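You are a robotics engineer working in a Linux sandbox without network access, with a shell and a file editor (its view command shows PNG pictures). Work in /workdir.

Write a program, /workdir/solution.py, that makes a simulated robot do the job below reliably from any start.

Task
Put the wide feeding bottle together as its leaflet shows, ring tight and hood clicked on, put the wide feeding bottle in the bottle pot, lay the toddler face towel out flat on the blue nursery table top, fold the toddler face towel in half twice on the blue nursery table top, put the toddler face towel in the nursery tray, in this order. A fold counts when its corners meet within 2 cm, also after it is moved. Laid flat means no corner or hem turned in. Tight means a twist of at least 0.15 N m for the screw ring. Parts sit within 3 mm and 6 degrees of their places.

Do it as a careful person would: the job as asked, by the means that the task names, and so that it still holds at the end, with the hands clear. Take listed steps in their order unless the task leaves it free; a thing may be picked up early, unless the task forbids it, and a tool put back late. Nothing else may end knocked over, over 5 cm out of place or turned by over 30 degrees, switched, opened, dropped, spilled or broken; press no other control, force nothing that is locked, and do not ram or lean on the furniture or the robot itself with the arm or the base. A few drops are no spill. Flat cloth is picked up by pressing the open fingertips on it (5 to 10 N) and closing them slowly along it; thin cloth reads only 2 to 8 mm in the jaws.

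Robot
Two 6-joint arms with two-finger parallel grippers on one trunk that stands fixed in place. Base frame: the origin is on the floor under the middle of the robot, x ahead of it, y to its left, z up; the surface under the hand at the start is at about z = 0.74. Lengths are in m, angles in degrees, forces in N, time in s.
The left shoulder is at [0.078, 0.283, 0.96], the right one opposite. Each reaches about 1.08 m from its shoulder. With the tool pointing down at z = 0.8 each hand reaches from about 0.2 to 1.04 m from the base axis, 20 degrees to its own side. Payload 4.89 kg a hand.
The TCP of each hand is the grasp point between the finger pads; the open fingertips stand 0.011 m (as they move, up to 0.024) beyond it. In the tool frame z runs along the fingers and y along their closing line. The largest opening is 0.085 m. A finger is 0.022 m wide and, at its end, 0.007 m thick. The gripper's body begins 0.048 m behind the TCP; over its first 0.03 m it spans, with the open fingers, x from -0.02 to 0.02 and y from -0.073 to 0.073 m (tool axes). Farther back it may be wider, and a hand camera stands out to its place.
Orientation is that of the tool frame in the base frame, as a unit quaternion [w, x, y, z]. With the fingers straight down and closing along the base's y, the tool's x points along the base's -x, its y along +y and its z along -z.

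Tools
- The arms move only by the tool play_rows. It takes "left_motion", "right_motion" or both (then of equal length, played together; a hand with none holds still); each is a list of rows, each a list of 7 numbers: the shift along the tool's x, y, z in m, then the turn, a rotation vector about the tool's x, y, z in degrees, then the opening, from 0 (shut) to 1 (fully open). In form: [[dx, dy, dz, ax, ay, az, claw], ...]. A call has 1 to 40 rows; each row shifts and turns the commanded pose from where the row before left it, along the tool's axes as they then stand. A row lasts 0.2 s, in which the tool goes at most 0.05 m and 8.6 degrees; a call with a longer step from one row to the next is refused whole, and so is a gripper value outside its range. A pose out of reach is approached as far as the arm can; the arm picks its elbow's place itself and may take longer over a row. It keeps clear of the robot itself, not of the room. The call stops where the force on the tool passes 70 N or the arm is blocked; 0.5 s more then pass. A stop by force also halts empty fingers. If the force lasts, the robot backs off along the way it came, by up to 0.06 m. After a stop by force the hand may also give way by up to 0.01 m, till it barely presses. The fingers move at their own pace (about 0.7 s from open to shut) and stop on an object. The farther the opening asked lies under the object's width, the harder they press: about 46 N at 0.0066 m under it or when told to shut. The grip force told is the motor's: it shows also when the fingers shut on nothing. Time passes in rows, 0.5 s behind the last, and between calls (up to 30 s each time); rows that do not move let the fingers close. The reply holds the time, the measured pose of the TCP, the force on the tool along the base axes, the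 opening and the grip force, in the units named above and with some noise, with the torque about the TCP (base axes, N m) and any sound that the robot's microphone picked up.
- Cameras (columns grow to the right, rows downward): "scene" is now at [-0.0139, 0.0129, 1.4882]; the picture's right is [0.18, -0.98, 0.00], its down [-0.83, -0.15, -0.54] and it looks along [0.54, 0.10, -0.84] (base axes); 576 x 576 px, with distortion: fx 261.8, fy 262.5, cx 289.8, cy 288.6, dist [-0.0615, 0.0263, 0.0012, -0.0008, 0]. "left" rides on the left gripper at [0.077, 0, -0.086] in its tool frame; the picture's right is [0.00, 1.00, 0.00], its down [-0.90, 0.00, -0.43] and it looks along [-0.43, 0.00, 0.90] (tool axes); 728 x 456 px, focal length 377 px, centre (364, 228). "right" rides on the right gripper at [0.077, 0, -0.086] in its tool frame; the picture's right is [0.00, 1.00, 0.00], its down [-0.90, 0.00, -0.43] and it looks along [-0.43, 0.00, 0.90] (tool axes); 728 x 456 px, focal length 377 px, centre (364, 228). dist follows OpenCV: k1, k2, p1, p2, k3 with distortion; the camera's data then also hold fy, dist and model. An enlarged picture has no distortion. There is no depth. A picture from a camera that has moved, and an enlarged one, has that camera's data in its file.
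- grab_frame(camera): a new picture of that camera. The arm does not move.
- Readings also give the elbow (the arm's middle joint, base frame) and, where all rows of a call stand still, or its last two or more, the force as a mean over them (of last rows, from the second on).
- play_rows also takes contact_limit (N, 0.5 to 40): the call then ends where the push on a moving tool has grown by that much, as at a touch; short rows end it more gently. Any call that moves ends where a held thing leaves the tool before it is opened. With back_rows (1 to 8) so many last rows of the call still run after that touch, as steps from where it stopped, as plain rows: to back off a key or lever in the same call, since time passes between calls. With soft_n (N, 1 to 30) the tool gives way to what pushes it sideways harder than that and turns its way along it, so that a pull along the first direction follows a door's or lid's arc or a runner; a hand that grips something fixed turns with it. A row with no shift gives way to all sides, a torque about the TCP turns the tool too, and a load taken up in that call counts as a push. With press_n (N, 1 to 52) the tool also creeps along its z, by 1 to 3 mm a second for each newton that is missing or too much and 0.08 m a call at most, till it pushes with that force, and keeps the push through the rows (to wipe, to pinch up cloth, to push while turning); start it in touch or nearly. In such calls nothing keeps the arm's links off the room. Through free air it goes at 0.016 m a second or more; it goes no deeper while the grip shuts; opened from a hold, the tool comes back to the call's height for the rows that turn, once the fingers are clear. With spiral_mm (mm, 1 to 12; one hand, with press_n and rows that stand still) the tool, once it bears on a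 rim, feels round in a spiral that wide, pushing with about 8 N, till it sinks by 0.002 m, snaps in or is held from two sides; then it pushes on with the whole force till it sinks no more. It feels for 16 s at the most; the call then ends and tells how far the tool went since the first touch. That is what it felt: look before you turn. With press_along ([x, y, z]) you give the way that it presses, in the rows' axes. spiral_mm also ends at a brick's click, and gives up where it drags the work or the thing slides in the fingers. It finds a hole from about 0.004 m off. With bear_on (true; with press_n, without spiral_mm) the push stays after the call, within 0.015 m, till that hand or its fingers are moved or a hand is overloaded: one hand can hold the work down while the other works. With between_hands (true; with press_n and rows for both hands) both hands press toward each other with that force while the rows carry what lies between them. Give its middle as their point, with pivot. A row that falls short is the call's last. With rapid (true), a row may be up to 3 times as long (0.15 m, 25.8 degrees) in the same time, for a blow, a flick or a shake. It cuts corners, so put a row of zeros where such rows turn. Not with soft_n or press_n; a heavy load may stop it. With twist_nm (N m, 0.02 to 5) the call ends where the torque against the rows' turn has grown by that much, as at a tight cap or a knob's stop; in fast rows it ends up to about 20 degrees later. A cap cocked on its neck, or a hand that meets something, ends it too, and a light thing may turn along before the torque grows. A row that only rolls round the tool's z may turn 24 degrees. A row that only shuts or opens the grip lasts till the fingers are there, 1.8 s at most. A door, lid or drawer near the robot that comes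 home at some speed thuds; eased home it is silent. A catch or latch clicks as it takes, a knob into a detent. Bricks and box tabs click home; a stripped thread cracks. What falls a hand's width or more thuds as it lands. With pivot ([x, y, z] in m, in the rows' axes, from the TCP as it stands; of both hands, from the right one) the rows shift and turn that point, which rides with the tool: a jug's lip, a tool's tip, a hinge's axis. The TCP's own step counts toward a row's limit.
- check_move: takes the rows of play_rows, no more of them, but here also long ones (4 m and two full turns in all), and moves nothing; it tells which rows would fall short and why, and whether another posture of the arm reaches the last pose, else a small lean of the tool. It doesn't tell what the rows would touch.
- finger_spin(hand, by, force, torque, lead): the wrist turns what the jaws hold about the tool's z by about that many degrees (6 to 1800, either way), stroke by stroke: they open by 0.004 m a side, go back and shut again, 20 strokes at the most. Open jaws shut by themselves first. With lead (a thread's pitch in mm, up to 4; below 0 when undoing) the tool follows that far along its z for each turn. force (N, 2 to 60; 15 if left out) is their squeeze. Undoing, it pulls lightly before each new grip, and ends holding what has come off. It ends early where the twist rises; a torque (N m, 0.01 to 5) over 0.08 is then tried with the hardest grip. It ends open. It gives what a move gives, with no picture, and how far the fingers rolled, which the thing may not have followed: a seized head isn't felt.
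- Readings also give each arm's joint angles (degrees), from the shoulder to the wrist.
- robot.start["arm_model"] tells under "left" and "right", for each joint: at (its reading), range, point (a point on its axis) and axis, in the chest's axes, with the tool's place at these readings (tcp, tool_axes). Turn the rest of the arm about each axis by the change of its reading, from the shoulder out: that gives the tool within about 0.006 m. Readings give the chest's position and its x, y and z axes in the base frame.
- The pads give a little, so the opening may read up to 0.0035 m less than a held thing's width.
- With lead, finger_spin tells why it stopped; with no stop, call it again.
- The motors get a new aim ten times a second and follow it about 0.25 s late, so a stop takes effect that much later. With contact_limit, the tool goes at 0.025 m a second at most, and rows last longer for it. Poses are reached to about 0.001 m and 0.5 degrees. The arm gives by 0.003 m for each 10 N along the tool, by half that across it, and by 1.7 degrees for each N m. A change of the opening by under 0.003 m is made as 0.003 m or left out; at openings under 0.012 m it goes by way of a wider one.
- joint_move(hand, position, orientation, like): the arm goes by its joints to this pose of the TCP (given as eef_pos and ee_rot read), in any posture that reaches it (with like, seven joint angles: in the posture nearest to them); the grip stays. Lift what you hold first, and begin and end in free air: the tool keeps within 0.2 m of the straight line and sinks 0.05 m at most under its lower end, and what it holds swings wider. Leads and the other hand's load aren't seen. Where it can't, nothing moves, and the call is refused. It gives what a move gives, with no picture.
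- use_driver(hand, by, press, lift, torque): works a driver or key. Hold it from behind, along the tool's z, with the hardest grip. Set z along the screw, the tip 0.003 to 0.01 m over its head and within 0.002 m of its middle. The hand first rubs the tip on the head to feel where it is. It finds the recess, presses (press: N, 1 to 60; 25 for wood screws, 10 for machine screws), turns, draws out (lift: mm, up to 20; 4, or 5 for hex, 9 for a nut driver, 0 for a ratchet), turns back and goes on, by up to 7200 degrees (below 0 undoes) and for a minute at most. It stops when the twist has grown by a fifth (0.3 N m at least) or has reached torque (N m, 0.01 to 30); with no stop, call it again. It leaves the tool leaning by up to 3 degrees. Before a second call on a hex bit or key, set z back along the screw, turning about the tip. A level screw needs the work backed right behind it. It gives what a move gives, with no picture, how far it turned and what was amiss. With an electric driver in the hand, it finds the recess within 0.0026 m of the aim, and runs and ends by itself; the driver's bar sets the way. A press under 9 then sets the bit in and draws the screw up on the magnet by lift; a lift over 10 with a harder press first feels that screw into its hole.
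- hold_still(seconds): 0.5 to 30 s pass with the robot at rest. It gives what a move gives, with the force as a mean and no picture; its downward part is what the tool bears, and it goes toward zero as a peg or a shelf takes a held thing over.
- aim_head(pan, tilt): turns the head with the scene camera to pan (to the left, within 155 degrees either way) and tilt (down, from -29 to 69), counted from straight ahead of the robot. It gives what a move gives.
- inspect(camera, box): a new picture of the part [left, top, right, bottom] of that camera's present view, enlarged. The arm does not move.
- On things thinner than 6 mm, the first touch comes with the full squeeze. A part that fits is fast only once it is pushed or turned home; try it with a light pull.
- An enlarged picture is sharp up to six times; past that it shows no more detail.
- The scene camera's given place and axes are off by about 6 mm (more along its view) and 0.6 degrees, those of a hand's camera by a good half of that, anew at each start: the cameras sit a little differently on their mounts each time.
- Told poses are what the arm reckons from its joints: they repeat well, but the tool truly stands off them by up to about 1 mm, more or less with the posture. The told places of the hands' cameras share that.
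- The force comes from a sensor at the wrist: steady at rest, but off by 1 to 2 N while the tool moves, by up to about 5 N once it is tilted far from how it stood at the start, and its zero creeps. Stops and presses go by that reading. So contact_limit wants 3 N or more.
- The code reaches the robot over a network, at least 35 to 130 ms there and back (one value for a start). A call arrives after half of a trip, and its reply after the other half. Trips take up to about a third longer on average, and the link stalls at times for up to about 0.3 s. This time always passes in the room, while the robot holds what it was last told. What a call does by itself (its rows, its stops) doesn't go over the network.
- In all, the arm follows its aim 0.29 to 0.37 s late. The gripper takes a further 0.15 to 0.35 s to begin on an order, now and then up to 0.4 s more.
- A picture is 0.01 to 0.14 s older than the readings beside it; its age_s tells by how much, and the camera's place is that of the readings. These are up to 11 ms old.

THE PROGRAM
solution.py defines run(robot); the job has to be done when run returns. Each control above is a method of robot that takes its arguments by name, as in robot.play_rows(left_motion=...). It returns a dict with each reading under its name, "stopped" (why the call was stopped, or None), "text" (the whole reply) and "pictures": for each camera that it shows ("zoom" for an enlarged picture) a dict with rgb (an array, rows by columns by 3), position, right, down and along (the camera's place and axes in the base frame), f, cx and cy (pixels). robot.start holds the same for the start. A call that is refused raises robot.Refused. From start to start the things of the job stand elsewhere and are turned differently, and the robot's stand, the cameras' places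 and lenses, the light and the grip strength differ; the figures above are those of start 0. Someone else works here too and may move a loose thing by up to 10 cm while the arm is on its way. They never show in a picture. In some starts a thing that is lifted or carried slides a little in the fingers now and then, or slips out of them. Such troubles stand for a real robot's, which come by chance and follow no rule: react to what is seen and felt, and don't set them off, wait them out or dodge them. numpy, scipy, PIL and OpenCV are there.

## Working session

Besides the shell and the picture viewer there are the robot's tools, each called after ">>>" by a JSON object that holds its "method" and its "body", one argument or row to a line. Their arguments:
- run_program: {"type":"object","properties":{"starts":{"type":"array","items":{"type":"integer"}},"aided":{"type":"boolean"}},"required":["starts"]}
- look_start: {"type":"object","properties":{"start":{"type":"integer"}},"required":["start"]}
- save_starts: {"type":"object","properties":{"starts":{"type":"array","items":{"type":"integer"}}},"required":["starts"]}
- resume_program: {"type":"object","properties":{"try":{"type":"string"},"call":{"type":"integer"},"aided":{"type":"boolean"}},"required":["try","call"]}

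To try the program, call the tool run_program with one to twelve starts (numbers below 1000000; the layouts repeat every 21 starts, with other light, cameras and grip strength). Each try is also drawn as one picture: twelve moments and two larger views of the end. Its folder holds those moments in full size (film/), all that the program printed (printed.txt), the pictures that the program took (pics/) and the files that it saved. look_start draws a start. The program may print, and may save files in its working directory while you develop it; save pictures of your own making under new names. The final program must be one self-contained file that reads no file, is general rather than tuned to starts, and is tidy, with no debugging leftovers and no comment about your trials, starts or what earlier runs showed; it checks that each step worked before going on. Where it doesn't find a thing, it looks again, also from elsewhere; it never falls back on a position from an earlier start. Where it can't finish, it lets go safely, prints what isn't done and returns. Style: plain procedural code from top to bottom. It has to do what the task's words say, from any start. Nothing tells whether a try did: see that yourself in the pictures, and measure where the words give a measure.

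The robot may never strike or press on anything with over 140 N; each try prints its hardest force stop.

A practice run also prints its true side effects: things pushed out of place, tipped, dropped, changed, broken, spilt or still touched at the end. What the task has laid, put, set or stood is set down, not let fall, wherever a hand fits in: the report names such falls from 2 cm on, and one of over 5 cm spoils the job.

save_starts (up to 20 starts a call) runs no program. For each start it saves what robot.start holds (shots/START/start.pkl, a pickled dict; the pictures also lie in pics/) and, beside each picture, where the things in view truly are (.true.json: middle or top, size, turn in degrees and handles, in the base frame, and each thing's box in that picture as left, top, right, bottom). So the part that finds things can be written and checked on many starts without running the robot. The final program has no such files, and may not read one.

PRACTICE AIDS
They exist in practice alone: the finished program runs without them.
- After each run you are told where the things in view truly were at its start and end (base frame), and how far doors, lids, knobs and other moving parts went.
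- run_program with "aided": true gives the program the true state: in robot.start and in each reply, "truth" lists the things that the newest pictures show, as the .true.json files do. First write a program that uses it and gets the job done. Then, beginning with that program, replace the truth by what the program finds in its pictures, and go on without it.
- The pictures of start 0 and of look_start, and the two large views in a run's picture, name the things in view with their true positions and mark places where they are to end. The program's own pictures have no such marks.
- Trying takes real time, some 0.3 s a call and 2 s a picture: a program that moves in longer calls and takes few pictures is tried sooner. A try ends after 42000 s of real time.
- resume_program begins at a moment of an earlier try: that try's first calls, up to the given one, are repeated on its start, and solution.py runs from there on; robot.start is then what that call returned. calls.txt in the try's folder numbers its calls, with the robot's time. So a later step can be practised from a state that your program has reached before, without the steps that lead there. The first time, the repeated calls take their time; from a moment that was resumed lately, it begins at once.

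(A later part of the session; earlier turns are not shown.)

```bash
cd /workdir && cat dev/b.sh && wc -l dev/s*.py && cat dev/s1_head.py dev/s2_vision.py
```

```text
#!/bin/bash
cd /workdir; dev/mk.sh dev/s1_head.py dev/s2_vision.py dev/s3_move.py dev/s4_bottle.py dev/s5a_cloth.py dev/s5b_towel.py dev/s5c_fold.py dev/s9_run.py "$@"
   80 dev/s1_head.py
  183 dev/s2_vision.py
  240 dev/s3_move.py
  471 dev/s4_bottle.py
  118 dev/s5a_cloth.py
  323 dev/s5b_towel.py
  192 dev/s5c_fold.py
   40 dev/s9_run.py
   13 dev/sheet.py
    9 dev/slide.py
 1669 total
"""Assembles the feeding bottle and stands it in its pot, then spreads the towel, folds it twice and trays it."""
from itertools import product

import cv2
import numpy as np
from scipy.ndimage import gaussian_filter1d, minimum_filter1d
from scipy.spatial.transform import Rotation

TABLE = 0.74
TABLE_DEPTH = 0.73
TABLE_THICK = 0.036
HANDS = ('left', 'right')
SIDE = {'left': 1, 'right': -1}
SHOULDER = {'left': np.array([0.02, 0.29]), 'right': np.array([0.02, -0.29])}
ARM_BASE = {'left': np.array([0.06, 0.42]), 'right': np.array([0.06, -0.42])}
FULLY_OPEN = 0.085
FINGERS_DOWN = np.diag([-1.0, 1.0, -1.0])
TRAVEL = 0.925
AHEAD = np.array([0.65, 0.0])

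# Hues as (log red/green, log blue/green), counted from the hue of the table top.
HUES = {'table': (0, 0), 'white': (0.21, -0.17), 'beige': (0.27, -0.32), 'yellow': (0.40, -0.78),
        'green': (-0.38, -0.50), 'blue': (-0.33, 0.31), 'pink': (0.75, 0.10), 'purple': (0.42, 0.42)}
# How much each hue speaks for a thing.
LOOKS = {'bottle': {'beige': 1, 'white': 0.7}, 'sleeve': {'green': 1}, 'vent': {'blue': 1}, 'teat': {'yellow': 1},
         'ring': {'pink': 1}, 'hood': {'white': 1}, 'pot': {'purple': 1}, 'tray': {'white': 1, 'beige': 1},
         'basket': {'green': 1, 'yellow': 1}, 'leaflet': {'white': 1, 'beige': 1, 'green': 1, 'pink': 1}}
# Round things by their profile of (height, radius); oblong things by half length, half width and height.
ROUND = {
    'bottle': [(0, 0.028), (0.011, 0.028), (0.078, 0.025), (0.105, 0.018)],
    'sleeve': [(0, 0.0285), (0.032, 0.029)],
    'vent': [(0, 0.0135), (0.013, 0.018), (0.016, 0.018), (0.021, 0.009)],
    'teat': [(0, 0.016), (0.003, 0.017), (0.036, 0.005), (0.040, 0.003)],
    'ring': [(0, 0.0245), (0.010, 0.025), (0.022, 0.0225)],
    'hood': [(0, 0.024), (0.022, 0.025), (0.052, 0.0125)],
    'pot': [(0, 0.036), (0.060, 0.040)],
}
OBLONG = {'leaflet': (0.0, 0.210, 0.265), 'tray': (0.110, 0.105, 0.035), 'basket': (0.125, 0.110, 0.045)}
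LEAFLET_LEAN = 0.5

# For each part, in the leaflet's order: the height of the grasp point over its foot, the gap to come with, the gap
# that centres it, what the jaws read when they hold it, and the height of its foot on the standing bottle.
PARTS = {
    'bottle': {'hold': 0.110, 'wide': 0.074, 'snug': 0.033, 'reads': (0.031, 0.041)},
    'sleeve': {'hold': 0.024, 'wide': 0.078, 'snug': 0.054, 'reads': (0.015, 0.046), 'seat': 0.011},
    'vent': {'hold': 0.032, 'wide': 0.056, 'snug': 0.033, 'reads': (0.031, 0.039), 'seat': 0.0925},
    'teat': {'hold': 0.034, 'wide': 0.050, 'snug': 0.020, 'reads': (0.008, 0.026), 'seat': 0.110},
    'ring': {'hold': 0.022, 'wide': 0.070, 'snug': 0.046, 'reads': (0.044, 0.053), 'seat': 0.100},
    'hood': {'hold': 0.034, 'wide': 0.070, 'snug': 0.046, 'reads': (0.044, 0.053), 'seat': 0.107},
}
SLIDE = 0.03            # how far a part may have slid down in the jaws
PITCH = 0.003
THREAD = 750            # how far the ring turns from the start of its thread until it is tight

TOWEL = (0.265, 0.332)
CLOTH = TABLE + 0.003   # the top of one layer
HANG = 1.17             # the height at which two hands hold the towel clear of the table
HIGH = 1.43             # the height at which one hand holds it while the other takes its lowest tip
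HANDS_APART = 0.142
PINCH_GAP = 0.065
INSET = 0.018           # how far from the side hem a corner is pinched
FLAP = 0.045            # how much of the hem is gathered in the jaws
LANDS = 0.03            # how far beyond the hand that hem comes to lie when it is let go
PUSHED_OUT = 0.026      # how far the second fold pushes its inner layer out beyond the outer one
MEET = 0.02             # how close the corners of a fold have to lie
LIMITS = MEET + np.array([-0.001, -0.001, -0.001, 0, 0, 0.002, 0.005, 0.03])    # what passes, attempt by attempt
PATIENCE = 3000         # the time after which the towel is not spread again

READING = {}    # the newest readings
AIM = {}        # for each hand, what it was last told: x, y, z, yaw, tilt, lean and the gap of the jaws
PLACE = {}      # for each thing that stands on the table: x, y and yaw
SCENE = {}      # the head camera's last picture and its offset, and the extent of the table top
HELD = {}       # for each hand that holds a part: its name and the height of the grasp point over its foot
MOUNTED = []    # the parts that are on the bottle


class GiveUp(Exception):
    """A step could not be done."""


# ---------------------------------------------------------------- pictures

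def unit(vector):
    return np.asarray(vector, float) / max(np.linalg.norm(vector), 1e-9)


def heading(degrees):
    angle = np.radians(degrees)
    return np.stack([np.cos(angle), np.sin(angle)], -1)


def turned(points, degrees):
    cos, sin = heading(degrees)
    return np.asarray(points) @ np.array([[cos, sin], [-sin, cos]])


def grid(centre, half, cell):
    steps = np.arange(-half, half + cell / 2, cell)
    return np.stack(np.meshgrid(centre[0] + steps, centre[1] + steps, indexing='ij'), -1)


def pixels(picture, xy, z):
    """Where the points xy at the height z lie in the picture."""
    xy = np.asarray(xy, float)
    ray = np.concatenate([xy, np.broadcast_to(z, xy.shape[:-1] + (1,))], -1) - picture['position']
    depth = np.maximum(ray @ picture['along'], 1e-3)
    x, y = ray @ picture['right'] / depth, ray @ picture['down'] / depth
    if 'dist' in picture:
        k1, k2, p1, p2 = picture['dist'][:4]
        r = x * x + y * y
        gain = 1 + k1 * r + k2 * r * r
        x, y = x * gain + 2 * p1 * x * y + p2 * (r + 2 * x * x), y * gain + p1 * (r + 2 * y * y) + 2 * p2 * x * y
    return np.stack([picture['cx'] + picture['f'] * x, picture['cy'] + picture.get('fy', picture['f']) * y], -1)


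def smoothed(picture):
    return cv2.GaussianBlur(picture['rgb'].astype(np.float32), (0, 0), 0.8)


def towel_coloured(rgb):
    red, green, blue = np.moveaxis(rgb, -1, 0)
    mask = (red - blue > 0.3 * (red + blue) + 3) & (red > 0.95 * green) & (green > 0.55 * red)
    return cv2.morphologyEx(mask.astype(np.uint8), cv2.MORPH_OPEN, np.ones((3, 3), np.uint8))


def plan_view(picture, centre, half, cell, z=TABLE):
    """The picture laid out on a level plane (rows along x, columns along y), each cell named by its hue."""
    at = pixels(picture, grid(centre, half, cell), z).astype(np.float32)
    rgb = cv2.remap(smoothed(picture), at[..., 0], at[..., 1], cv2.INTER_LINEAR)
    logs = np.log(rgb + 2)
    hue = logs[..., ::2] - logs[..., 1:2]
    green = rgb[..., 1]
    seen = green > 0
    if not seen.any():
        raise GiveUp('a camera shows nothing of the table')
    blueness = hue[..., 1] - hue[..., 0]
    lit = seen & (green >= 0.5 * np.percentile(green[seen], 70))
    table = lit & (np.abs(blueness - np.percentile(blueness[lit], 88, method='nearest')) < 0.13)
    hue -= np.median(hue[table], 0)
    light = logs[..., 1] - np.median(logs[table, 1])
    label = np.argmin([np.square(hue - np.float32(own)).sum(-1) for own in HUES.values()], 0)
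    label[~seen | (np.isin(label, (1, 2)) & (light < -0.65))] = -1
    return {'label': label, 'light': light, 'cloth': towel_coloured(rgb), 'corner': np.asarray(centre[:2]) - half,
            'cell': cell, 'eye': picture['position']}


def mask_of(view, weights):
    return np.float32([weights.get(hue, 0) for hue in HUES] + [0])[view['label']]


def sample(view, image, xy):
    """The values of an image that has the cells of the view, at the points xy."""
    cells = np.round((np.asarray(xy) - view['corner']) / view['cell']).astype(int)
    return image[np.clip(cells[..., 0], 0, image.shape[0] - 1), np.clip(cells[..., 1], 0, image.shape[1] - 1)]


def outline_model(name):
    """Outward normals round a thing and, for each, the points (x, y, height) that may make its outline there."""
    if name in ROUND:
        normals = heading(np.arange(0, 360, 12))
        return normals, np.array([[[*normal * radius, height] for height, radius in ROUND[name]]
                                  for normal in normals])
    length, width, height = OBLONG[name]
    if name == 'leaflet':
        edge = [((-1, 0), [(0, y, 0)]) for y in np.linspace(-0.95, 0.95, 16) * width]
        edge += [((0, side), [(LEAFLET_LEAN * z, side * width, z)]) for side in (-1, 1)
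                 for z in (0.01, 0.02, 0.03, 0.04, 0.05)]
    else:
        rim = [((side, 0), (side * length, part * width)) for side in (-1, 1) for part in np.linspace(-0.8, 0.8, 7)]
        rim += [((0, side), (part * length, side * width)) for side in (-1, 1) for part in np.linspace(-0.8, 0.8, 7)]
        edge = [(normal, [(*xy, height), (*(np.array(xy) - 0.005 * np.array(normal)), 0)]) for normal, xy in rim]
    return np.array([normal for normal, _ in edge], float), np.array([points for _, points in edge])


def outline_fit(view, name, spots, yaws=(0,), lift=0.0, blur=0.002):
    """The spot and yaw at which the thing's outline best parts its own hues from the rest, and how well (0 to 1)."""
    own = cv2.GaussianBlur(mask_of(view, LOOKS[name]), (0, 0), 0.7 * blur / view['cell'])
    normals, points = outline_model(name)
    eye = view['eye']
    stretch = ((eye[2] - TABLE) / (eye[2] - TABLE - lift - points[..., 2]))[..., None]
    best = (-1.0, spots[0], 0)
    for yaw in yaws:
        out = turned(normals, yaw)
        shadow = eye[:2] + (spots[:, None, None] + turned(points[..., :2], yaw) - eye[:2]) * stretch
        outermost = np.argmax((shadow * out[:, None]).sum(-1), -1)
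        edge = np.take_along_axis(shadow, outermost[..., None, None], 2)[:, :, 0]
        score = (sample(view, own, edge - blur * out) - sample(view, own, edge + blur * out)).mean(1)
        score += 0.25 * (sample(view, own, edge - 2.5 * blur * out) - sample(view, own, edge + 2.5 * blur * out)).mean(1)
        if score.max() / 1.1 > best[0]:
            best = (score.max() / 1.1, spots[score.argmax()], yaw)
    return best


def find_in(view, name, spots, yaws=(0,), lift=0.0, step=0.004, blur=0.002):
    """Looks for a thing at the given spots, which lie a step apart; gives how well it fits, its place and its yaw."""
    if len(spots) == 0:
        return 0.0, np.zeros(2), 0
    _, xy, yaw = outline_fit(view, name, spots, yaws, lift, max(step, blur))
    yaws = yaw + np.arange(-6, 7, 1.5) if len(yaws) > 1 else yaws
    return outline_fit(view, name, grid(xy, 1.5 * step, step / 6).reshape(-1, 2), yaws, lift, blur)


def gap_to(name, xy):
    """How far the points xy lie outside the footprint of a thing; behind the leaflet's foot counts as inside."""
    offset = turned(np.asarray(xy) - PLACE[name][:2], -PLACE[name][2])
    if name in ROUND:
        return np.linalg.norm(offset, axis=-1) - max(radius for _, radius in ROUND[name])
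    beyond = np.abs(offset) - OBLONG[name][:2]
    if name == 'leaflet':
        beyond[..., 0] = -offset[..., 0]
    return np.linalg.norm(np.maximum(beyond, 0), axis=-1) + np.minimum(beyond.max(-1), 0)


def height_of(name):
    name = 'bottle' if name == 'pot' and 'bottle' in MOUNTED else name
    return max(height for height, _ in ROUND[name]) if name in ROUND else OBLONG[name][2]


def inside_table(xy):
    """How far the points xy lie inside the front and back edges of the table top."""
    depth = (np.asarray(xy) - SCENE['edge'][:2]) @ heading(SCENE['edge'][2])
    return np.minimum(depth, TABLE_DEPTH - depth)


def trace_table(view):
    """Finds the table's front edge from the line where its front face parts from what lies before it."""
    top = cv2.blur(mask_of(view, {'table': 1}), (3, 3))
    starts = np.stack(np.broadcast_arrays(np.arange(0.1, 0.6, 0.002), 0.0), -1)[:, None]
    best = (0.25, None)
    for yaw in np.arange(-15, 16):
        line = starts + np.linspace(-0.3, 0.3, 40)[:, None] * heading(yaw + 90)
        score = np.mean([sample(view, top, line + (step, 0)) - sample(view, top, line - (step, 0))
                         for step in (0.003, 0.008, 0.02)], (0, 2))
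        if score.max() > best[0]:
            best = (score.max(), np.r_[starts[score.argmax(), 0], yaw])
    if best[1] is None:
        raise GiveUp('the table top is not in view')
    SCENE['edge'] = best[1]
    SCENE['edge'][0] += (best[1][0] - view['eye'][0]) * TABLE_THICK / (view['eye'][2] - TABLE)


def find_anywhere(view, name):
    """Looks for a thing wherever it could stand: near its hues, on the table and not inside a larger thing."""
    half = view['cell'] * (len(view['label']) - 1) / 2
    step = 0.005 if name in ROUND else 0.012
    spots = grid(view['corner'] + half, half, step).reshape(-1, 2)
    size = round((0.07 if name in ROUND else 0.3) / view['cell'])
    for weights, least in ((LOOKS[name], 0.02 if name in ROUND else 0.15), ({'table': 1}, 0.1)):
        spots = spots[sample(view, cv2.blur(mask_of(view, weights), (size, size)), spots) > least]
    spots = spots[inside_table(spots) > 0.012]
    for other in [*OBLONG, 'bottle'][:4 if name == 'hood' else 3]:
        if other != name and other in PLACE:
            spots = spots[gap_to(other, spots) > 0.012]
    if name in ROUND:
        return find_in(view, name, spots, step=step, blur=1.5 * view['cell'])
    yaws = np.arange(-24, 25, 6) if name == 'leaflet' else np.arange(-90, 90, 9)
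    return find_in(view, name, spots, yaws, step=step, blur=0.004)


def find_near(view, name, xy, within=0.012, lift=0.0):
    return find_in(view, name, grid(xy, within, 0.003).reshape(-1, 2), lift=lift, step=0.003, blur=0.0015)[:2]
```

```bash
cd /workdir && cat dev/s3_move.py
```

```text
# ---------------------------------------------------------------- moving

def tool_axes(pose):
    return Rotation.from_euler('ZYX', pose[3:6], degrees=True).as_matrix() @ FINGERS_DOWN


def tcp(hand):
    return np.array(READING[hand + '_eef_pos'], float)


def jaws(hand):
    return READING[hand + '_opening']


def measured_pose(hand, like):
    """The pose that the hand reads, with the whole turns of the yaw and the gap taken from a like pose."""
    axes = Rotation.from_quat(np.roll(READING[hand + '_ee_rot'], -1)).as_matrix()
    yaw, tilt, lean = Rotation.from_matrix(axes @ FINGERS_DOWN).as_euler('ZYX', degrees=True)
    return np.array([*tcp(hand), like[3] + (yaw - like[3] + 180) % 360 - 180, tilt, lean, like[6]])


def reach(hand, xy):
    return np.linalg.norm(np.asarray(xy)[..., :2] - ARM_BASE[hand], axis=-1)


def to(xy=None, z=None, yaw=None, gap=None, tilt=0.0, lean=0.0, step=0.048, turn=8.2):
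    """The end of one leg of a hand's way; what is left out stays as it is. Step and turn are the most for a row."""
    x, y, tilt, lean = (None,) * 4 if xy is None else (xy[0], xy[1], tilt, lean)
    return {'pose': np.array([x, y, z, yaw, tilt, lean, gap], float), 'step': step, 'turn': turn}


def ways_for(legs):
    """The poses, row by row, of the hands that the legs name; within a leg the hands keep time with each other."""
    ways = {hand: [AIM[hand]] for hand in HANDS if any(hand in leg for leg in legs)}
    for leg in legs:
        changes, count = {}, 1
        for hand, way in ways.items():
            end = leg.get(hand, to())
            change = changes[hand] = np.nan_to_num(end['pose'] - way[-1])
            count = max(count, np.linalg.norm(change[:3]) / end['step'], np.abs(change[3:6]).sum() / end['turn'])
        count = int(np.ceil(count - 1e-6))
        for hand, way in ways.items():
            start = way[-1]
            way += [start + changes[hand] * np.r_[[row / count] * 6, 1] for row in range(1, count + 1)]
    return ways


def row_between(before, after):
    axes = tool_axes(before)
    shift = axes.T @ (after[:3] - before[:3])
    turn = Rotation.from_matrix(axes.T @ tool_axes(after)).as_rotvec(degrees=True)
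    if abs(turn[2]) > 8.5 and np.linalg.norm(shift) < 3e-4:
        shift[:2] = turn[:2] = 0
    return np.round([*shift, *turn, np.clip(after[6] / FULLY_OPEN, 0, 1)], 7).tolist()


def keep_track(hand, way, stopped, press):
    """Works out where the commanded pose stands after a call, since the next rows count from there."""
    way = np.array(way)
    if stopped:
        fine = np.stack([np.interp(np.arange(0, len(way) - 0.99, 0.02), range(len(way)), part) for part in way.T], 1)
        misses = np.linalg.norm(fine[:, :3] - tcp(hand), axis=1)
        misses += np.abs((fine[:, 3] - measured_pose(hand, way[0])[3] + 180) % 360 - 180) * 0.001
        AIM[hand] = fine[misses.argmin()]
        AIM[hand][6] = way[max(1, int(np.ceil(misses.argmin() * 0.02)))][6]
    else:
        AIM[hand] = way[-1]
    now = measured_pose(hand, AIM[hand])
    astray = np.linalg.norm(now[:3] - AIM[hand][:3]) > 0.0025 or np.abs(now[3:6] - AIM[hand][3:6]).max() > 1.2
    moved = np.ptp(way[:, :3], axis=0).max() > 0
    if press:
        AIM[hand][2] = now[2] - 0.00044 * press
    elif stopped and ('measured' in stopped or astray):
        AIM[hand] = now
    elif moved and astray and np.linalg.norm(READING[hand + '_contact_force']) < 4:
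        AIM[hand] = now


def play(robot, legs, **options):
    """Plays legs, each a dict of ends by hand. Gives the reason if the robot stopped early."""
    ways = ways_for(legs)
    for first in range(0, len(next(iter(ways.values()))) - 1, 40):
        pieces = {hand: way[first:first + 41] for hand, way in ways.items()}
        rows = {hand + '_motion': [row_between(*pair) for pair in zip(piece, piece[1:])]
                for hand, piece in pieces.items()}
        READING.update(robot.play_rows(**rows, **options))
        if READING['stopped']:
            break
    for hand, piece in pieces.items():
        keep_track(hand, piece, READING['stopped'], options.get('press_n'))
    return READING['stopped']


def go(robot, hand, *ends, **options):
    return play(robot, [{hand: end} for end in ends], **options)


def line_up(robot, hand, xy, z=None):
    """Takes out what the hand's reading is still off from a place."""
    for _ in range(2):
        off = np.r_[xy, tcp(hand)[2] if z is None else z] - tcp(hand)
        if np.linalg.norm(off) > 0.0008:
            go(robot, hand, to(AIM[hand][:2] + off[:2], AIM[hand][2] + off[2]), to())


def rest_of(hand):
    return to((0.45, 0.52 * SIDE[hand]), 1.06, 0, step=0.1, turn=18)


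def park(robot, hands=HANDS):
    """Takes empty hands up and aside, out of the other's way and of the head camera's view."""
    hands = [hand for hand in hands if np.linalg.norm(AIM[hand][:3] - rest_of(hand)['pose'][:3]) > 0.02]
    low = {hand: to(z=TRAVEL) for hand in hands if AIM[hand][2] < TRAVEL - 0.005}
    if low:
        play(robot, [low])
    if hands:
        play(robot, [{hand: rest_of(hand) for hand in hands}], rapid=True)


def travel(robot, hand, xy, yaw, gap=None, z=TRAVEL):
    """Brings a hand over a place, high enough to clear everything on the table."""
    park(robot, [other for other in HANDS if other != hand])
    rise = [to(z=z)] if AIM[hand][2] < z - 0.005 else []
    if hand in HELD:
        return go(robot, hand, *rise, to(xy, z, yaw), to())
    return go(robot, hand, *rise, to(), to(xy, z, yaw, gap, step=0.09, turn=20), to(), rapid=True)


# ---------------------------------------------------------------- looking

def camera_shift(picture, hand):
    """How far a hand's camera sits off its given place, in the tool's axes, by where it shows the open finger pads."""
    edges = [((0.008, 0, 0.0105), (-0.008, 0, 0.0105), (0, -1, 0)), ((-0.011, 0, 0.005), (-0.011, 0, -0.018), (0, -1, 0)),
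             ((0.011, 0.002, 0.009), (0.011, 0.006, 0.009), (0, 0, 1)), ((0.011, 0.007, 0.007), (0.011, 0.007, 0.002), (0, 1, 0))]
    rims = np.array([[np.linspace(first, last, 8) + (0, jaws(hand) / 2, 0) + way * np.array(out)
                      for first, last, out in edges] for way in (0.0007, -0.0007)]).reshape(2, -1, 3)
    axes = tool_axes(AIM[hand])
    rims = tcp(hand) + np.concatenate([rims, rims * (1, -1, 1)], 1) @ axes.T
    light = cv2.GaussianBlur(np.log(picture['rgb'].max(2) + np.float32(8)), (0, 0), 1.0)
    best = np.zeros(3)
    for step, count in ((0.001, 10), (0.00025, 5)):
        shifts = best + step * (np.indices((2 * count + 1,) * 3).reshape(3, -1).T - count)
        points = rims - (shifts @ axes.T)[:, None, None]
        at = np.round(pixels(picture, points[..., :2], points[..., 2:])).astype(int)
        outside, inside = np.moveaxis(light[at[..., 1].clip(0, len(light) - 1), at[..., 0]], 1, 0)
        best = shifts[np.minimum(outside - inside, 0.6).sum(1).argmax()]
    return best


def hand_picture(robot, hand):
    picture = robot.grab_frame(camera=hand)['pictures'][hand]
    return dict(picture, position=picture['position'] + tool_axes(AIM[hand]) @ SCENE[hand])


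def hand_view(robot, hand, centre=None, half=0.22, z=TABLE):
    return plan_view(hand_picture(robot, hand), tcp(hand)[:2] if centre is None else centre, half, 0.001, z)


def corrected(picture):
    return dict(picture, position=picture['position'] + np.r_[SCENE['offset'], 0])


def enlarged(robot, centre, half):
    """The head camera's enlarged picture of a square on the table."""
    picture = corrected(SCENE['picture'])
    at = pixels(picture, grid(centre, half, 2 * half).reshape(-1, 2), TABLE)
    side = min(np.ptp(at, axis=0).max(), len(picture['rgb']) - 2)
    low = np.clip((at.min(0) + at.max(0) - side) / 2, 0, len(picture['rgb']) - 1 - side)
    box = [int(value) for value in (*low, *(low + side))]
    return corrected(robot.inspect(camera='scene', box=box)['pictures']['zoom'])


def loose_things():
    return [name for name in ROUND if name not in MOUNTED and name not in [held[0] for held in HELD.values()]]


def survey(robot):
    """Finds the table and the things on it with the head camera, and gives its view."""
    park(robot)
    SCENE['picture'] = robot.grab_frame(camera='scene')['pictures']['scene']
    view = plan_view(corrected(SCENE['picture']), AHEAD, 0.8, 0.002)
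    if 'edge' not in SCENE:
        trace_table(view)
    for name in OBLONG:
        if name not in PLACE or outline_fit(view, name, PLACE[name][None, :2], PLACE[name][2:], blur=0.006)[0] < 0.3:
            fit, xy, yaw = find_anywhere(view, name)
            if fit > 0.35:
                PLACE[name] = np.r_[xy, yaw]
    between = [PLACE[name][:2] for name in ('tray', 'basket') if name in PLACE]
    middle = SCENE['middle'] = np.mean(between, 0) - (0.04, 0) if len(between) == 2 else AHEAD
    close = view if 'bottle' in MOUNTED else plan_view(enlarged(robot, middle - (0, 0.04), 0.36), middle, 0.5, 0.0015)
    for name in loose_things():
        fit, xy, _ = find_anywhere(close, name)
        if fit < 0.5 and close is not view:
            fit, xy, _ = max((fit, xy, 0), find_anywhere(view, name), key=lambda found: found[0])
        if fit > 0.4:
            PLACE[name] = np.r_[xy, 0]
    return view


def glance(robot, hand, wanted):
    """Brings the places of the loose things that a hand's camera sees up to date; tells if the wanted one is there."""
    view = hand_view(robot, hand)
    seen = {}
    for name in loose_things():
        least = 0.35 if name == 'pot' and 'bottle' in MOUNTED else 0.55
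        fit, xy = find_near(view, name, PLACE[name][:2], 0.033) if name in PLACE else (0, None)
        if fit < least:
            fit, xy, _ = find_anywhere(view, name)
            fit -= 0.1
        if fit >= least:
            seen[name] = xy
    shifts = [xy - PLACE[name][:2] for name, xy in seen.items() if name in PLACE]
    shifts = [shift for shift in shifts if np.linalg.norm(shift) < 0.04]
    if shifts and not SCENE['offset'].any():
        SCENE['offset'] = np.median(shifts, 0) + 1e-9
        for place in [SCENE['edge'], SCENE['middle'], *PLACE.values()]:
            place[:2] += SCENE['offset']
    PLACE.update({name: np.r_[xy, 0] for name, xy in seen.items()})
    return wanted in seen


def search(robot, name):
    """Looks for a thing with the head camera, and then from above with each hand."""
    PLACE.pop(name, None)
    if not HELD:
        survey(robot)
    back = PLACE['leaflet'][0] - 0.12 if 'leaflet' in PLACE else 0.55
    for x, y in ((back, 0.0), (back - 0.22, 0.0), (back - 0.05, 0.25), (back - 0.22, 0.25), (back - 0.22, -0.28),
                 (back, -0.28)):
        if name in PLACE:
            return
        hand = min(HELD or HANDS, key=lambda one: reach(one, (x, y)))
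        if reach(hand, (x, y)) < 0.84:
            travel(robot, hand, (x, y), 0, FULLY_OPEN, 0.99)
            glance(robot, hand, name)
    if name not in PLACE:
        raise GiveUp(f'the {name} is not to be seen')
```

```bash
cd /workdir && cat dev/s4_bottle.py
```

```text
# ---------------------------------------------------------------- the bottle

def room_at(xy, z, yaw, gap, but=()):
    """The least distance between a hand that points down and the things on the table."""
    discs = [((0, side * across), radius, over) for side in (-1, 1) for across, radius, over in
             ((gap / 2 + 0.004, 0.012, -0.022), (gap / 2 + 0.016, 0.017, 0.012), (0.053, 0.022, 0.043))]
    discs += [((0, 0), 0.045, 0.07), ((-0.077, 0), 0.04, 0.055)]
    room = 1.0
    for offset, radius, over in discs:
        centre, height = xy + turned(offset, yaw), z + over - TABLE
        for name in PLACE:
            if name not in but and height < height_of(name) + (0.03 if name == 'basket' else 0.004):
                room = min(room, gap_to(name, centre) - radius + (LEAFLET_LEAN * height if name == 'leaflet' else 0))
    return room


def grip_yaws(hand, name):
    """Two yaws at right angles between which the hand can roll round a part; the second is None without the room."""
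    yaws = np.arange(-120, 121, 15)
    part = PARTS[name]
    rooms = np.array([room_at(PLACE[name][:2], TABLE + part['hold'], yaw, part['wide'], [name]) for yaw in yaws])
    sweeps = np.array([rooms[first:first + 7].min() for first in range(len(yaws) - 6)])
    best = np.argmax(np.minimum(sweeps, 0.012) - 2e-5 * np.abs(yaws[:-6]))
    if sweeps[best] > 0.004 and hand == 'right':
        return yaws[best], yaws[best + 6]
    return yaws[np.argmax(np.minimum(rooms, 0.015) - 2e-5 * np.abs(yaws))], None


def free_spot(name, hand, near):
    """A place on the table, in reach of this hand and the right one, with room all round for the hand."""
    spots = grid(SCENE['middle'], 0.35, 0.01).reshape(-1, 2)
    spots = spots[(inside_table(spots) > 0.07) & (np.maximum(reach(hand, spots), reach('right', spots)) < 0.8)
                  & (reach('right', spots) > 0.36)]
    if 'leaflet' in PLACE:
        spots = spots[(PLACE['leaflet'][:2] - spots) @ heading(PLACE['leaflet'][2]) > 0.07]
    if len(spots) == 0:
        raise GiveUp('no part of the table top is in reach')
    room = np.zeros(len(spots))
    for other in PLACE:
        if other != name:
            tall = other == 'bottle' or name == 'bottle' and other in PARTS
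            room = np.minimum(room, gap_to(other, spots) - (0.135 if tall else 0.085))
    return spots[np.argmax(room - 0.02 * np.linalg.norm(spots - near, axis=1))]


def holds(hand):
    least, most = PARTS[HELD[hand][0]]['reads']
    return least < jaws(hand) < most


def lose(robot, hand):
    """Forgets a part that is no longer properly in the jaws."""
    PLACE.pop(HELD.pop(hand)[0], None)
    go(robot, hand, to(gap=0.06))


def release(robot, hand, gap):
    HELD.pop(hand, None)
    go(robot, hand, to(gap=gap), to(z=AIM[hand][2] + 0.03, step=0.015), to(z=max(TRAVEL, AIM[hand][2] + 0.03)))


def carry(robot, hand, xy, yaw, over):
    """Takes the held part to a place, its foot at least that high over the table. Tells if it is still held."""
    start = AIM[hand][:2]
    way = start + np.linspace(0, 1, 30)[:, None] * (xy - start)
    passed = [height_of(name) + SLIDE + 0.005 for name in PLACE if name != 'leaflet' and gap_to(name, way).min() < 0.11]
    z = TABLE + HELD[hand][1] + max([over] + passed)
    park(robot, [other for other in HANDS if other != hand])
    rise = [to(z=min(z, AIM[hand][2] + 0.015), step=0.008), to(z=z, step=0.035)] if AIM[hand][2] < z else []
    stopped = go(robot, hand, *rise, to(xy, z, yaw, step=0.04), to())
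    if stopped and holds(hand):
        stopped = go(robot, hand, to(z=z), to(xy, z, yaw), to())
    if stopped or not holds(hand):
        lose(robot, hand)
    return hand in HELD


def set_down(robot, hand):
    """Stands the held part on a free spot of the table."""
    name, hold = HELD[hand]
    spot = free_spot(name, hand, AIM[hand][:2])
    if carry(robot, hand, spot, 0, SLIDE + 0.01):
        go(robot, hand, to(z=TABLE + hold + SLIDE))
        go(robot, hand, to(z=TABLE + hold - 0.004, step=0.004), contact_limit=4)
        PLACE[name] = np.r_[tcp(hand)[:2], 0]
        release(robot, hand, FULLY_OPEN if name == 'sleeve' else 0.07)


def close_on(robot, name, centred):
    """Finds a standing part and shuts a hand on it; with centred, from two sides in turn, which puts it on the
    hand's axis. Gives the hand and, if the part was centred, its place."""
    part = PARTS[name]
    hold = TABLE + part['hold'] + (0.004 if name == 'bottle' and 'teat' in MOUNTED else 0)
    for _ in range(6):
        if name not in PLACE:
            search(robot, name)
        expected = PLACE[name][:2].copy()
        hand = 'right' if reach('right', expected) < max(0.85, reach('left', expected)) else 'left'
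        travel(robot, hand, expected, grip_yaws(hand, name)[0], part['wide'], TRAVEL + 0.02 * (name == 'bottle'))
        if not glance(robot, hand, name):
            del PLACE[name]
            continue
        xy = PLACE[name][:2]
        if np.linalg.norm(xy - expected) > 0.045:
            continue
        first, second = grip_yaws(hand, name)
        go(robot, hand, to(xy, yaw=first), to(z=max(hold + 0.02, 0.825, TABLE + height_of(name) + 0.025)))
        if go(robot, hand, to(z=hold, step=0.005), contact_limit=6):
            continue
        if find_near(hand_view(robot, hand, xy, 0.3), name, xy, 0.003)[0] < 0.2:
            continue
        line_up(robot, hand, tcp(hand)[:2], hold)
        place = None
        if centred and second is not None:
            go(robot, hand, to(gap=part['snug']))
            before, across = tcp(hand)[:2], heading(first + 90)
            go(robot, hand, to(gap=part['wide']), to(yaw=second, turn=23), to(), to(gap=0))
            place = tcp(hand)[:2] + across * ((before - tcp(hand)[:2]) @ across)
        else:
            go(robot, hand, to(gap=0))
        HELD[hand] = (name, tcp(hand)[2] - TABLE)
        if holds(hand):
            del PLACE[name]
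            return hand, place
        release(robot, hand, part['wide'])
    raise GiveUp(f'the {name} could not be gripped')


def fetch(robot, name):
    """Takes a part centred in the right hand, first moving it to where that can be done. Gives its place."""
    for _ in range(4):
        hand, place = close_on(robot, name, True)
        if place is not None:
            return place
        set_down(robot, hand)
    raise GiveUp(f'there is no room to centre the {name}')


def centre_bottle(robot):
    """Finds the bottle's axis by the fingers, which also lines up what lies on its neck."""
    PLACE['bottle'] = np.r_[fetch(robot, 'bottle'), 0]
    SCENE['axis'], SCENE['yaw'] = PLACE['bottle'][:2].copy(), AIM['right'][3]
    release(robot, 'right', PARTS['bottle']['wide'])


def stand_bottle_clear(robot):
    """Moves the bottle to where the hand can get at each of the other parts without touching it."""
    if 'bottle' not in PLACE:
        search(robot, 'bottle')
    crowded = any(name not in PLACE or gap_to(name, PLACE['bottle'][:2]) < 0.125 for name in PARTS if name != 'bottle')
    if crowded or reach('right', PLACE['bottle']) > 0.8:
        set_down(robot, close_on(robot, 'bottle', False)[0])
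    centre_bottle(robot)


def bring_over_bottle(robot, name):
    """Fetches a part and holds it just over the bottle, on its axis, with the hand turned as it was when it found
    that axis. Gives the hand's place for that, or None."""
    place, yaw = fetch(robot, name), SCENE['yaw']
    off = turned(place - tcp('right')[:2], yaw - AIM['right'][3])
    if 'bottle' not in PLACE or np.linalg.norm(PLACE['bottle'][:2] - SCENE['axis']) > 0.012:
        set_down(robot, 'right')
        centre_bottle(robot)
        return None
    target = SCENE['axis'] - off
    if not carry(robot, 'right', target, yaw, 0):
        return None
    if find_near(hand_view(robot, 'right'), 'bottle', SCENE['axis'], 0.003)[0] < 0.15:
        set_down(robot, 'right')
        search(robot, 'bottle')
        centre_bottle(robot)
        return None
    line_up(robot, 'right', target)
    return target


def over_seat(name):
    """How far the foot of the part in the right hand is over its seat."""
    return tcp('right')[2] - HELD['right'][1] - TABLE - PARTS[name]['seat']


def rock(robot):
    """Rocks the held part round on its foot under a light push, so that a rim under it guides it to the middle."""
    xy = AIM['right'][:2]
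    leans = [to(xy, tilt=tilt, lean=lean) for tilt, lean in 5 * heading(np.arange(0, 721, 45))]
    go(robot, 'right', *leans, to(xy), to(), press_n=5, pivot=[0, 0, float(HELD['right'][1])])


def lower_to_seat(robot, name, target, clear, slack):
    """Lowers the held part by touch from that far over its seat; where it lands on a rim, it rocks it and then tries
    close by."""
    seat = TABLE + PARTS[name]['seat'] + HELD['right'][1]
    go(robot, 'right', to(z=seat + clear, step=0.005), contact_limit=4)
    for shift in [np.zeros(2), *(0.0012 * heading(np.arange(0, 360, 90))), *(0.0022 * heading(np.arange(45, 360, 90)))]:
        line_up(robot, 'right', target + shift)
        touched = go(robot, 'right', to(z=seat - 0.007, step=0.003), contact_limit=4)
        if not touched or not holds('right'):
            return False
        before = 1.0
        while slack < over_seat(name) < before - 0.0015:
            before = over_seat(name)
            rock(robot)
        if over_seat(name) < slack:
            return True
        go(robot, 'right', to(z=tcp('right')[2] + 0.003), to(), to())
    return False


def seen_on_bottle(robot, name):
    view = hand_view(robot, 'right')
    fit, xy = find_near(view, name, SCENE['axis'], 0.009, PARTS[name]['seat'])
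    return fit > 0.35 and np.linalg.norm(xy - SCENE['axis']) < 0.009


def note_mounted(name):
    MOUNTED.append(name)
    PLACE.pop(name, None)
    LOOKS['bottle'].update(LOOKS[name])
    ROUND['bottle'] += [(height + PARTS[name]['seat'], radius) for height, radius in ROUND[name]]


def take_back(robot):
    """After a part did not go on: puts it down again, if it is still held, and finds the bottle's axis anew."""
    if 'right' in HELD:
        go(robot, 'right', to(z=TABLE + HELD['right'][1] + height_of('bottle') + SLIDE, step=0.015))
        set_down(robot, 'right')
    centre_bottle(robot)


def level_sleeve(robot):
    """Squeezes a sleeve level that has stuck askew on the bottle's shoulder, so that it slides on down."""
    fit, xy = find_near(hand_view(robot, 'right'), 'sleeve', SCENE['axis'], 0.03, 0.068)
    if fit > 0.35:
        go(robot, 'right', to(xy, yaw=SCENE['yaw'], gap=FULLY_OPEN), to(z=0.875))
        go(robot, 'right', to(z=0.828, step=0.005), contact_limit=4)
        go(robot, 'right', to(gap=0.05), to(gap=0.08), to(yaw=SCENE['yaw'] - 90, turn=23), to(), to(gap=0.05))
        PLACE['bottle'][:2] = xy
        release(robot, 'right', 0.08)


def mount_sleeve(robot):
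    """The soft sleeve is held squashed, so the jaws let it round out as it passes the neck and then the body."""
    for _ in range(4):
        if bring_over_bottle(robot, 'sleeve') is None:
            continue
        hold = TABLE + HELD['right'][1]
        if go(robot, 'right', to(z=hold + 0.107, step=0.005), contact_limit=3):
            take_back(robot)
            continue
        easing = [to(gap=gap) for gap in (0.033, 0.038, 0.042, 0.046)]
        go(robot, 'right', *easing, to(z=hold + 0.082, step=0.005), contact_limit=4)
        if jaws('right') < 0.055 or go(robot, 'right', to(z=0.81, step=0.005), contact_limit=4):
            z, yaw = AIM['right'][2:4]
            easing = [to(z=z - 0.003 * row, yaw=yaw - 8 * row, gap=0.047 + 0.003 * row) for row in range(1, 5)]
            go(robot, 'right', *easing, contact_limit=4)
        release(robot, 'right', 0.075)
        LOOKS['bottle'].update(LOOKS['sleeve'])
        if not seen_on_bottle(robot, 'sleeve'):
            level_sleeve(robot)
            centre_bottle(robot)
        if seen_on_bottle(robot, 'sleeve'):
            return note_mounted('sleeve')
        PLACE.pop('sleeve', None)
    raise GiveUp('the sleeve did not slide down the bottle')


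def mount_on_neck(robot, name):
    for _ in range(4):
        target = bring_over_bottle(robot, name)
        if target is None:
            continue
        if lower_to_seat(robot, name, target, 0.018, 0.007 if name == 'teat' else 0.004):
            release(robot, 'right', 0.055)
            if seen_on_bottle(robot, name):
                return note_mounted(name)
        take_back(robot)
    raise GiveUp(f'the {name} did not go onto the bottle')


def start_ring(robot):
    """Puts the ring over the teat and turns it onto the thread until it lifts the bottle. Gives how far it turned."""
    for _ in range(4):
        target = bring_over_bottle(robot, 'ring')
        if target is None:
            continue
        for _ in range(3):
            if not lower_to_seat(robot, 'ring', target, 0.02, 0.003):
                break
            go(robot, 'right', to(yaw=max(SCENE['yaw'] - 200, -130), turn=20), press_n=8)
            foot = tcp('right')[2]
            before = find_near(hand_view(robot, 'right'), 'sleeve', SCENE['axis'], 0.006, 0.011)[1]
            go(robot, 'right', to(z=foot + 0.02, step=0.007), to())
            after = find_near(hand_view(robot, 'right'), 'sleeve', SCENE['axis'], 0.012, 0.031)[1]
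            if holds('right') and np.linalg.norm(after - before) < 0.004:
                HELD['right'] = ('ring', foot - TABLE)
                del PLACE['bottle']
                return SCENE['yaw'] - AIM['right'][3]
            go(robot, 'right', to(yaw=SCENE['yaw'], turn=23))
        take_back(robot)
    raise GiveUp('the ring did not take the thread')


def turn_ring(robot, degrees):
    """Screws the ring on by that much, or off if below 0, stroke by stroke. Gives how far it went before it stuck."""
    done = 0.0
    while abs(degrees - done) > 1:
        stroke = np.clip(degrees - done, -330, 280)
        first = 150 if stroke > 0 else 190 + stroke
        go(robot, 'right', to(gap=0.062), to(yaw=first, turn=23), to(), to(gap=0))
        end = to(z=AIM['right'][2] - PITCH * stroke / 360, yaw=first - stroke, turn=12 if stroke > 0 else 20)
        stuck = go(robot, 'right', end, **{'twist_nm': 0.25} if stroke > 0 else {})
        done += first - AIM['right'][3]
        if stuck:
            break
    return done


def reseat_ring(robot, turns):
    """Unscrews a ring that has jammed, stirs the teat and the vent to the middle with it and starts it anew."""
    turn_ring(robot, -turns - 50)
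    xy, z = AIM['right'][:2], AIM['right'][2]
    stirring = [to(xy + 0.003 * heading(angle)) for angle in range(0, 721, 45)]
    go(robot, 'right', to(z=z + 0.0025), to(), *stirring, to(xy), to(z=z - 0.0015), to())
    go(robot, 'right', to(), to(yaw=AIM['right'][3] - 90, turn=15), press_n=4)
    return 90


def tighten_ring(robot, turns):
    """The left hand takes the bottle's body from the side, in the air, and the right hand screws the ring home. A ring
    that sticks long before the end of its thread has jammed on a vent that lies askew."""
    hold = HELD['right'][1]
    body, yaw, tilt = np.array([0.55, -0.05, 0.98]), -75, -80
    along = tool_axes([0, 0, 0, yaw, tilt, 0])[:, 2]
    near, far = body - 0.07 * along, body - 0.15 * along + [0, 0, 0.04]
    top = body[2] + hold - 0.062
    go(robot, 'right', to(z=top, step=0.035), to(body, step=0.04))
    if not holds('right'):
        raise GiveUp('the bottle slipped out of the hand')
    go(robot, 'left', to(far, far[2], yaw, FULLY_OPEN, tilt, step=0.08, turn=18), to(), rapid=True)
    go(robot, 'left', to(near, near[2], tilt=tilt), to(body, body[2], tilt=tilt, step=0.02), to(), to(gap=0))
    gripped, tight = 0.044 < jaws('left') < 0.06, False
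    for attempt in range(6 * gripped):
        if attempt:
            turns = reseat_ring(robot, turns if turns < 1.4 * THREAD else 0)
        turns += turn_ring(robot, 1.5 * THREAD - turns)
        tight = 0.8 * THREAD < turns < 1.4 * THREAD and holds('right')
        if tight:
            break
    hold -= top - tcp('right')[2]
    HELD['right'] = ('ring', hold)
    go(robot, 'left', to(gap=FULLY_OPEN), to(near, near[2], tilt=tilt, step=0.025), to(far, far[2], tilt=tilt))
    park(robot, ['left'])
    go(robot, 'right', to(SCENE['axis'], yaw=0), to(z=TABLE + hold + SLIDE, step=0.04))
    go(robot, 'right', to(z=TABLE + hold - 0.015, step=0.004), contact_limit=4)
    SCENE['axis'] = tcp('right')[:2]
    PLACE['bottle'] = np.r_[SCENE['axis'], 0]
    release(robot, 'right', 0.07)
    if not tight:
        raise GiveUp('the ring did not come tight')
    PARTS['ring']['seat'] -= PITCH * THREAD / 360
    PARTS['bottle'].update(hold=0.118, wide=0.070, snug=0.046, reads=PARTS['ring']['reads'])
    if not seen_on_bottle(robot, 'ring'):
        raise GiveUp('the bottle does not stand where it was put')
    note_mounted('ring')


def mount_hood(robot):
    for _ in range(4):
        target = bring_over_bottle(robot, 'hood')
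        if target is None:
            continue
        if lower_to_seat(robot, 'hood', target, 0.02, 0.006):
            for force in (35, 45, 52):
                heard = READING['text']
                go(robot, 'right', *[to()] * 4, press_n=force)
                if any(sound in heard + READING['text'] for sound in ('snap', 'click')):
                    note_mounted('hood')
                    HELD['right'] = ('hood', tcp('right')[2] - TABLE)
                    go(robot, 'right', to(z=tcp('right')[2] + 0.002))
                    del PLACE['bottle']
                    return
        take_back(robot)
    raise GiveUp('the hood did not click on')


def way_aside():
    """A way along the table's front edge that takes the pot off the towel's patch, or None if it is off it."""
    pot = PLACE.pop('pot')
    middle = towel_place()[0]
    PLACE['pot'], pot = pot, pot[:2].copy()
    forward = heading(SCENE['edge'][2])
    front = pot - forward * (inside_table(pot) - 0.042)
    best = (abs((pot - middle) @ across(forward)) + 0.04, None)
    for shift in np.arange(-0.45, 0.45, 0.01) if best[0] < 0.32 else ():
        spot = front + shift * across(forward)
        passed = np.r_[np.linspace(pot, front, 10)[1:], np.linspace(front, spot, 30)]
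        aside = min(abs((spot - middle) @ across(forward)), 0.34) - 0.02 * abs(shift) - 0.005 * (shift > 0)
        free = all(gap_to(name, passed).min() > 0.04 for name in OBLONG if name in PLACE)
        if free and aside > best[0] and 0.26 < reach('right', spot) < 0.84:
            best = (aside, [pot, front, spot])
    return best[1]


def slide_pot(robot, way):
    """Draws the pot along a way by the bottle, which the right hand holds in it."""
    z, beyond = tcp('right')[2], way[-1] + 0.005 * unit(way[-1] - way[-2])
    go(robot, 'right', to(z=z + 0.003), *[to(spot, step=0.012) for spot in (*way[1:-1], beyond, way[-1])], to())
    go(robot, 'right', to(z=z - 0.004, step=0.003), contact_limit=4)
    PLACE['pot'][:2] = way[-1]


def put_in_pot(robot):
    """Stands the bottle in the pot, and slides that aside if it is in the towel's way. Gives the way that it went."""
    hold = HELD['right'][1]
    for _ in range(5):
        if 'pot' not in PLACE:
            search(robot, 'pot')
        pot = PLACE['pot'][:2]
        if not carry(robot, 'right', pot + (0.05, 0), 0, 0.075):
            raise GiveUp('the bottle slipped out of the hand')
        if not glance(robot, 'right', 'pot'):
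            del PLACE['pot']
            continue
        pot = PLACE['pot'][:2]
        go(robot, 'right', to(pot, step=0.03), to())
        touched = go(robot, 'right', to(z=TABLE + hold - 0.008, step=0.005), contact_limit=4)
        view = hand_view(robot, 'right')
        if touched and tcp('right')[2] < TABLE + hold + SLIDE and find_near(view, 'pot', pot, 0.006)[0] > 0.25:
            PLACE.pop('bottle', None)
            way = way_aside()
            if way:
                slide_pot(robot, way)
            release(robot, 'right', 0.075)
            MOUNTED.append('bottle')
            return way
    raise GiveUp('the bottle did not go into the pot')


def return_pot(robot, way):
    """Slides the pot back to where it stood."""
    for _ in range(5):
        if 'pot' not in PLACE:
            search(robot, 'pot')
        travel(robot, 'right', PLACE['pot'][:2], 0, 0.08, 0.98)
        if not glance(robot, 'right', 'pot'):
            del PLACE['pot']
            continue
        pot = PLACE['pot'][:2].copy()
        if np.linalg.norm(pot - way[0]) < 0.02:
            return
        go(robot, 'right', to(pot), to(z=0.935))
        if not go(robot, 'right', to(z=TABLE + 0.142, step=0.005), contact_limit=4):
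            go(robot, 'right', to(gap=0))
            HELD['right'] = ('hood', 0.142)
            if holds('right'):
                slide_pot(robot, way[::-1] if np.linalg.norm(pot - way[0]) > 0.06 else [pot, way[0]])
        release(robot, 'right', 0.08)
    raise GiveUp('the pot is not back in its place')


def assemble_bottle(robot):
    stand_bottle_clear(robot)
    mount_sleeve(robot)
    centre_bottle(robot)
    mount_on_neck(robot, 'vent')
    mount_on_neck(robot, 'teat')
    centre_bottle(robot)
    tighten_ring(robot, start_ring(robot))
    mount_hood(robot)
```

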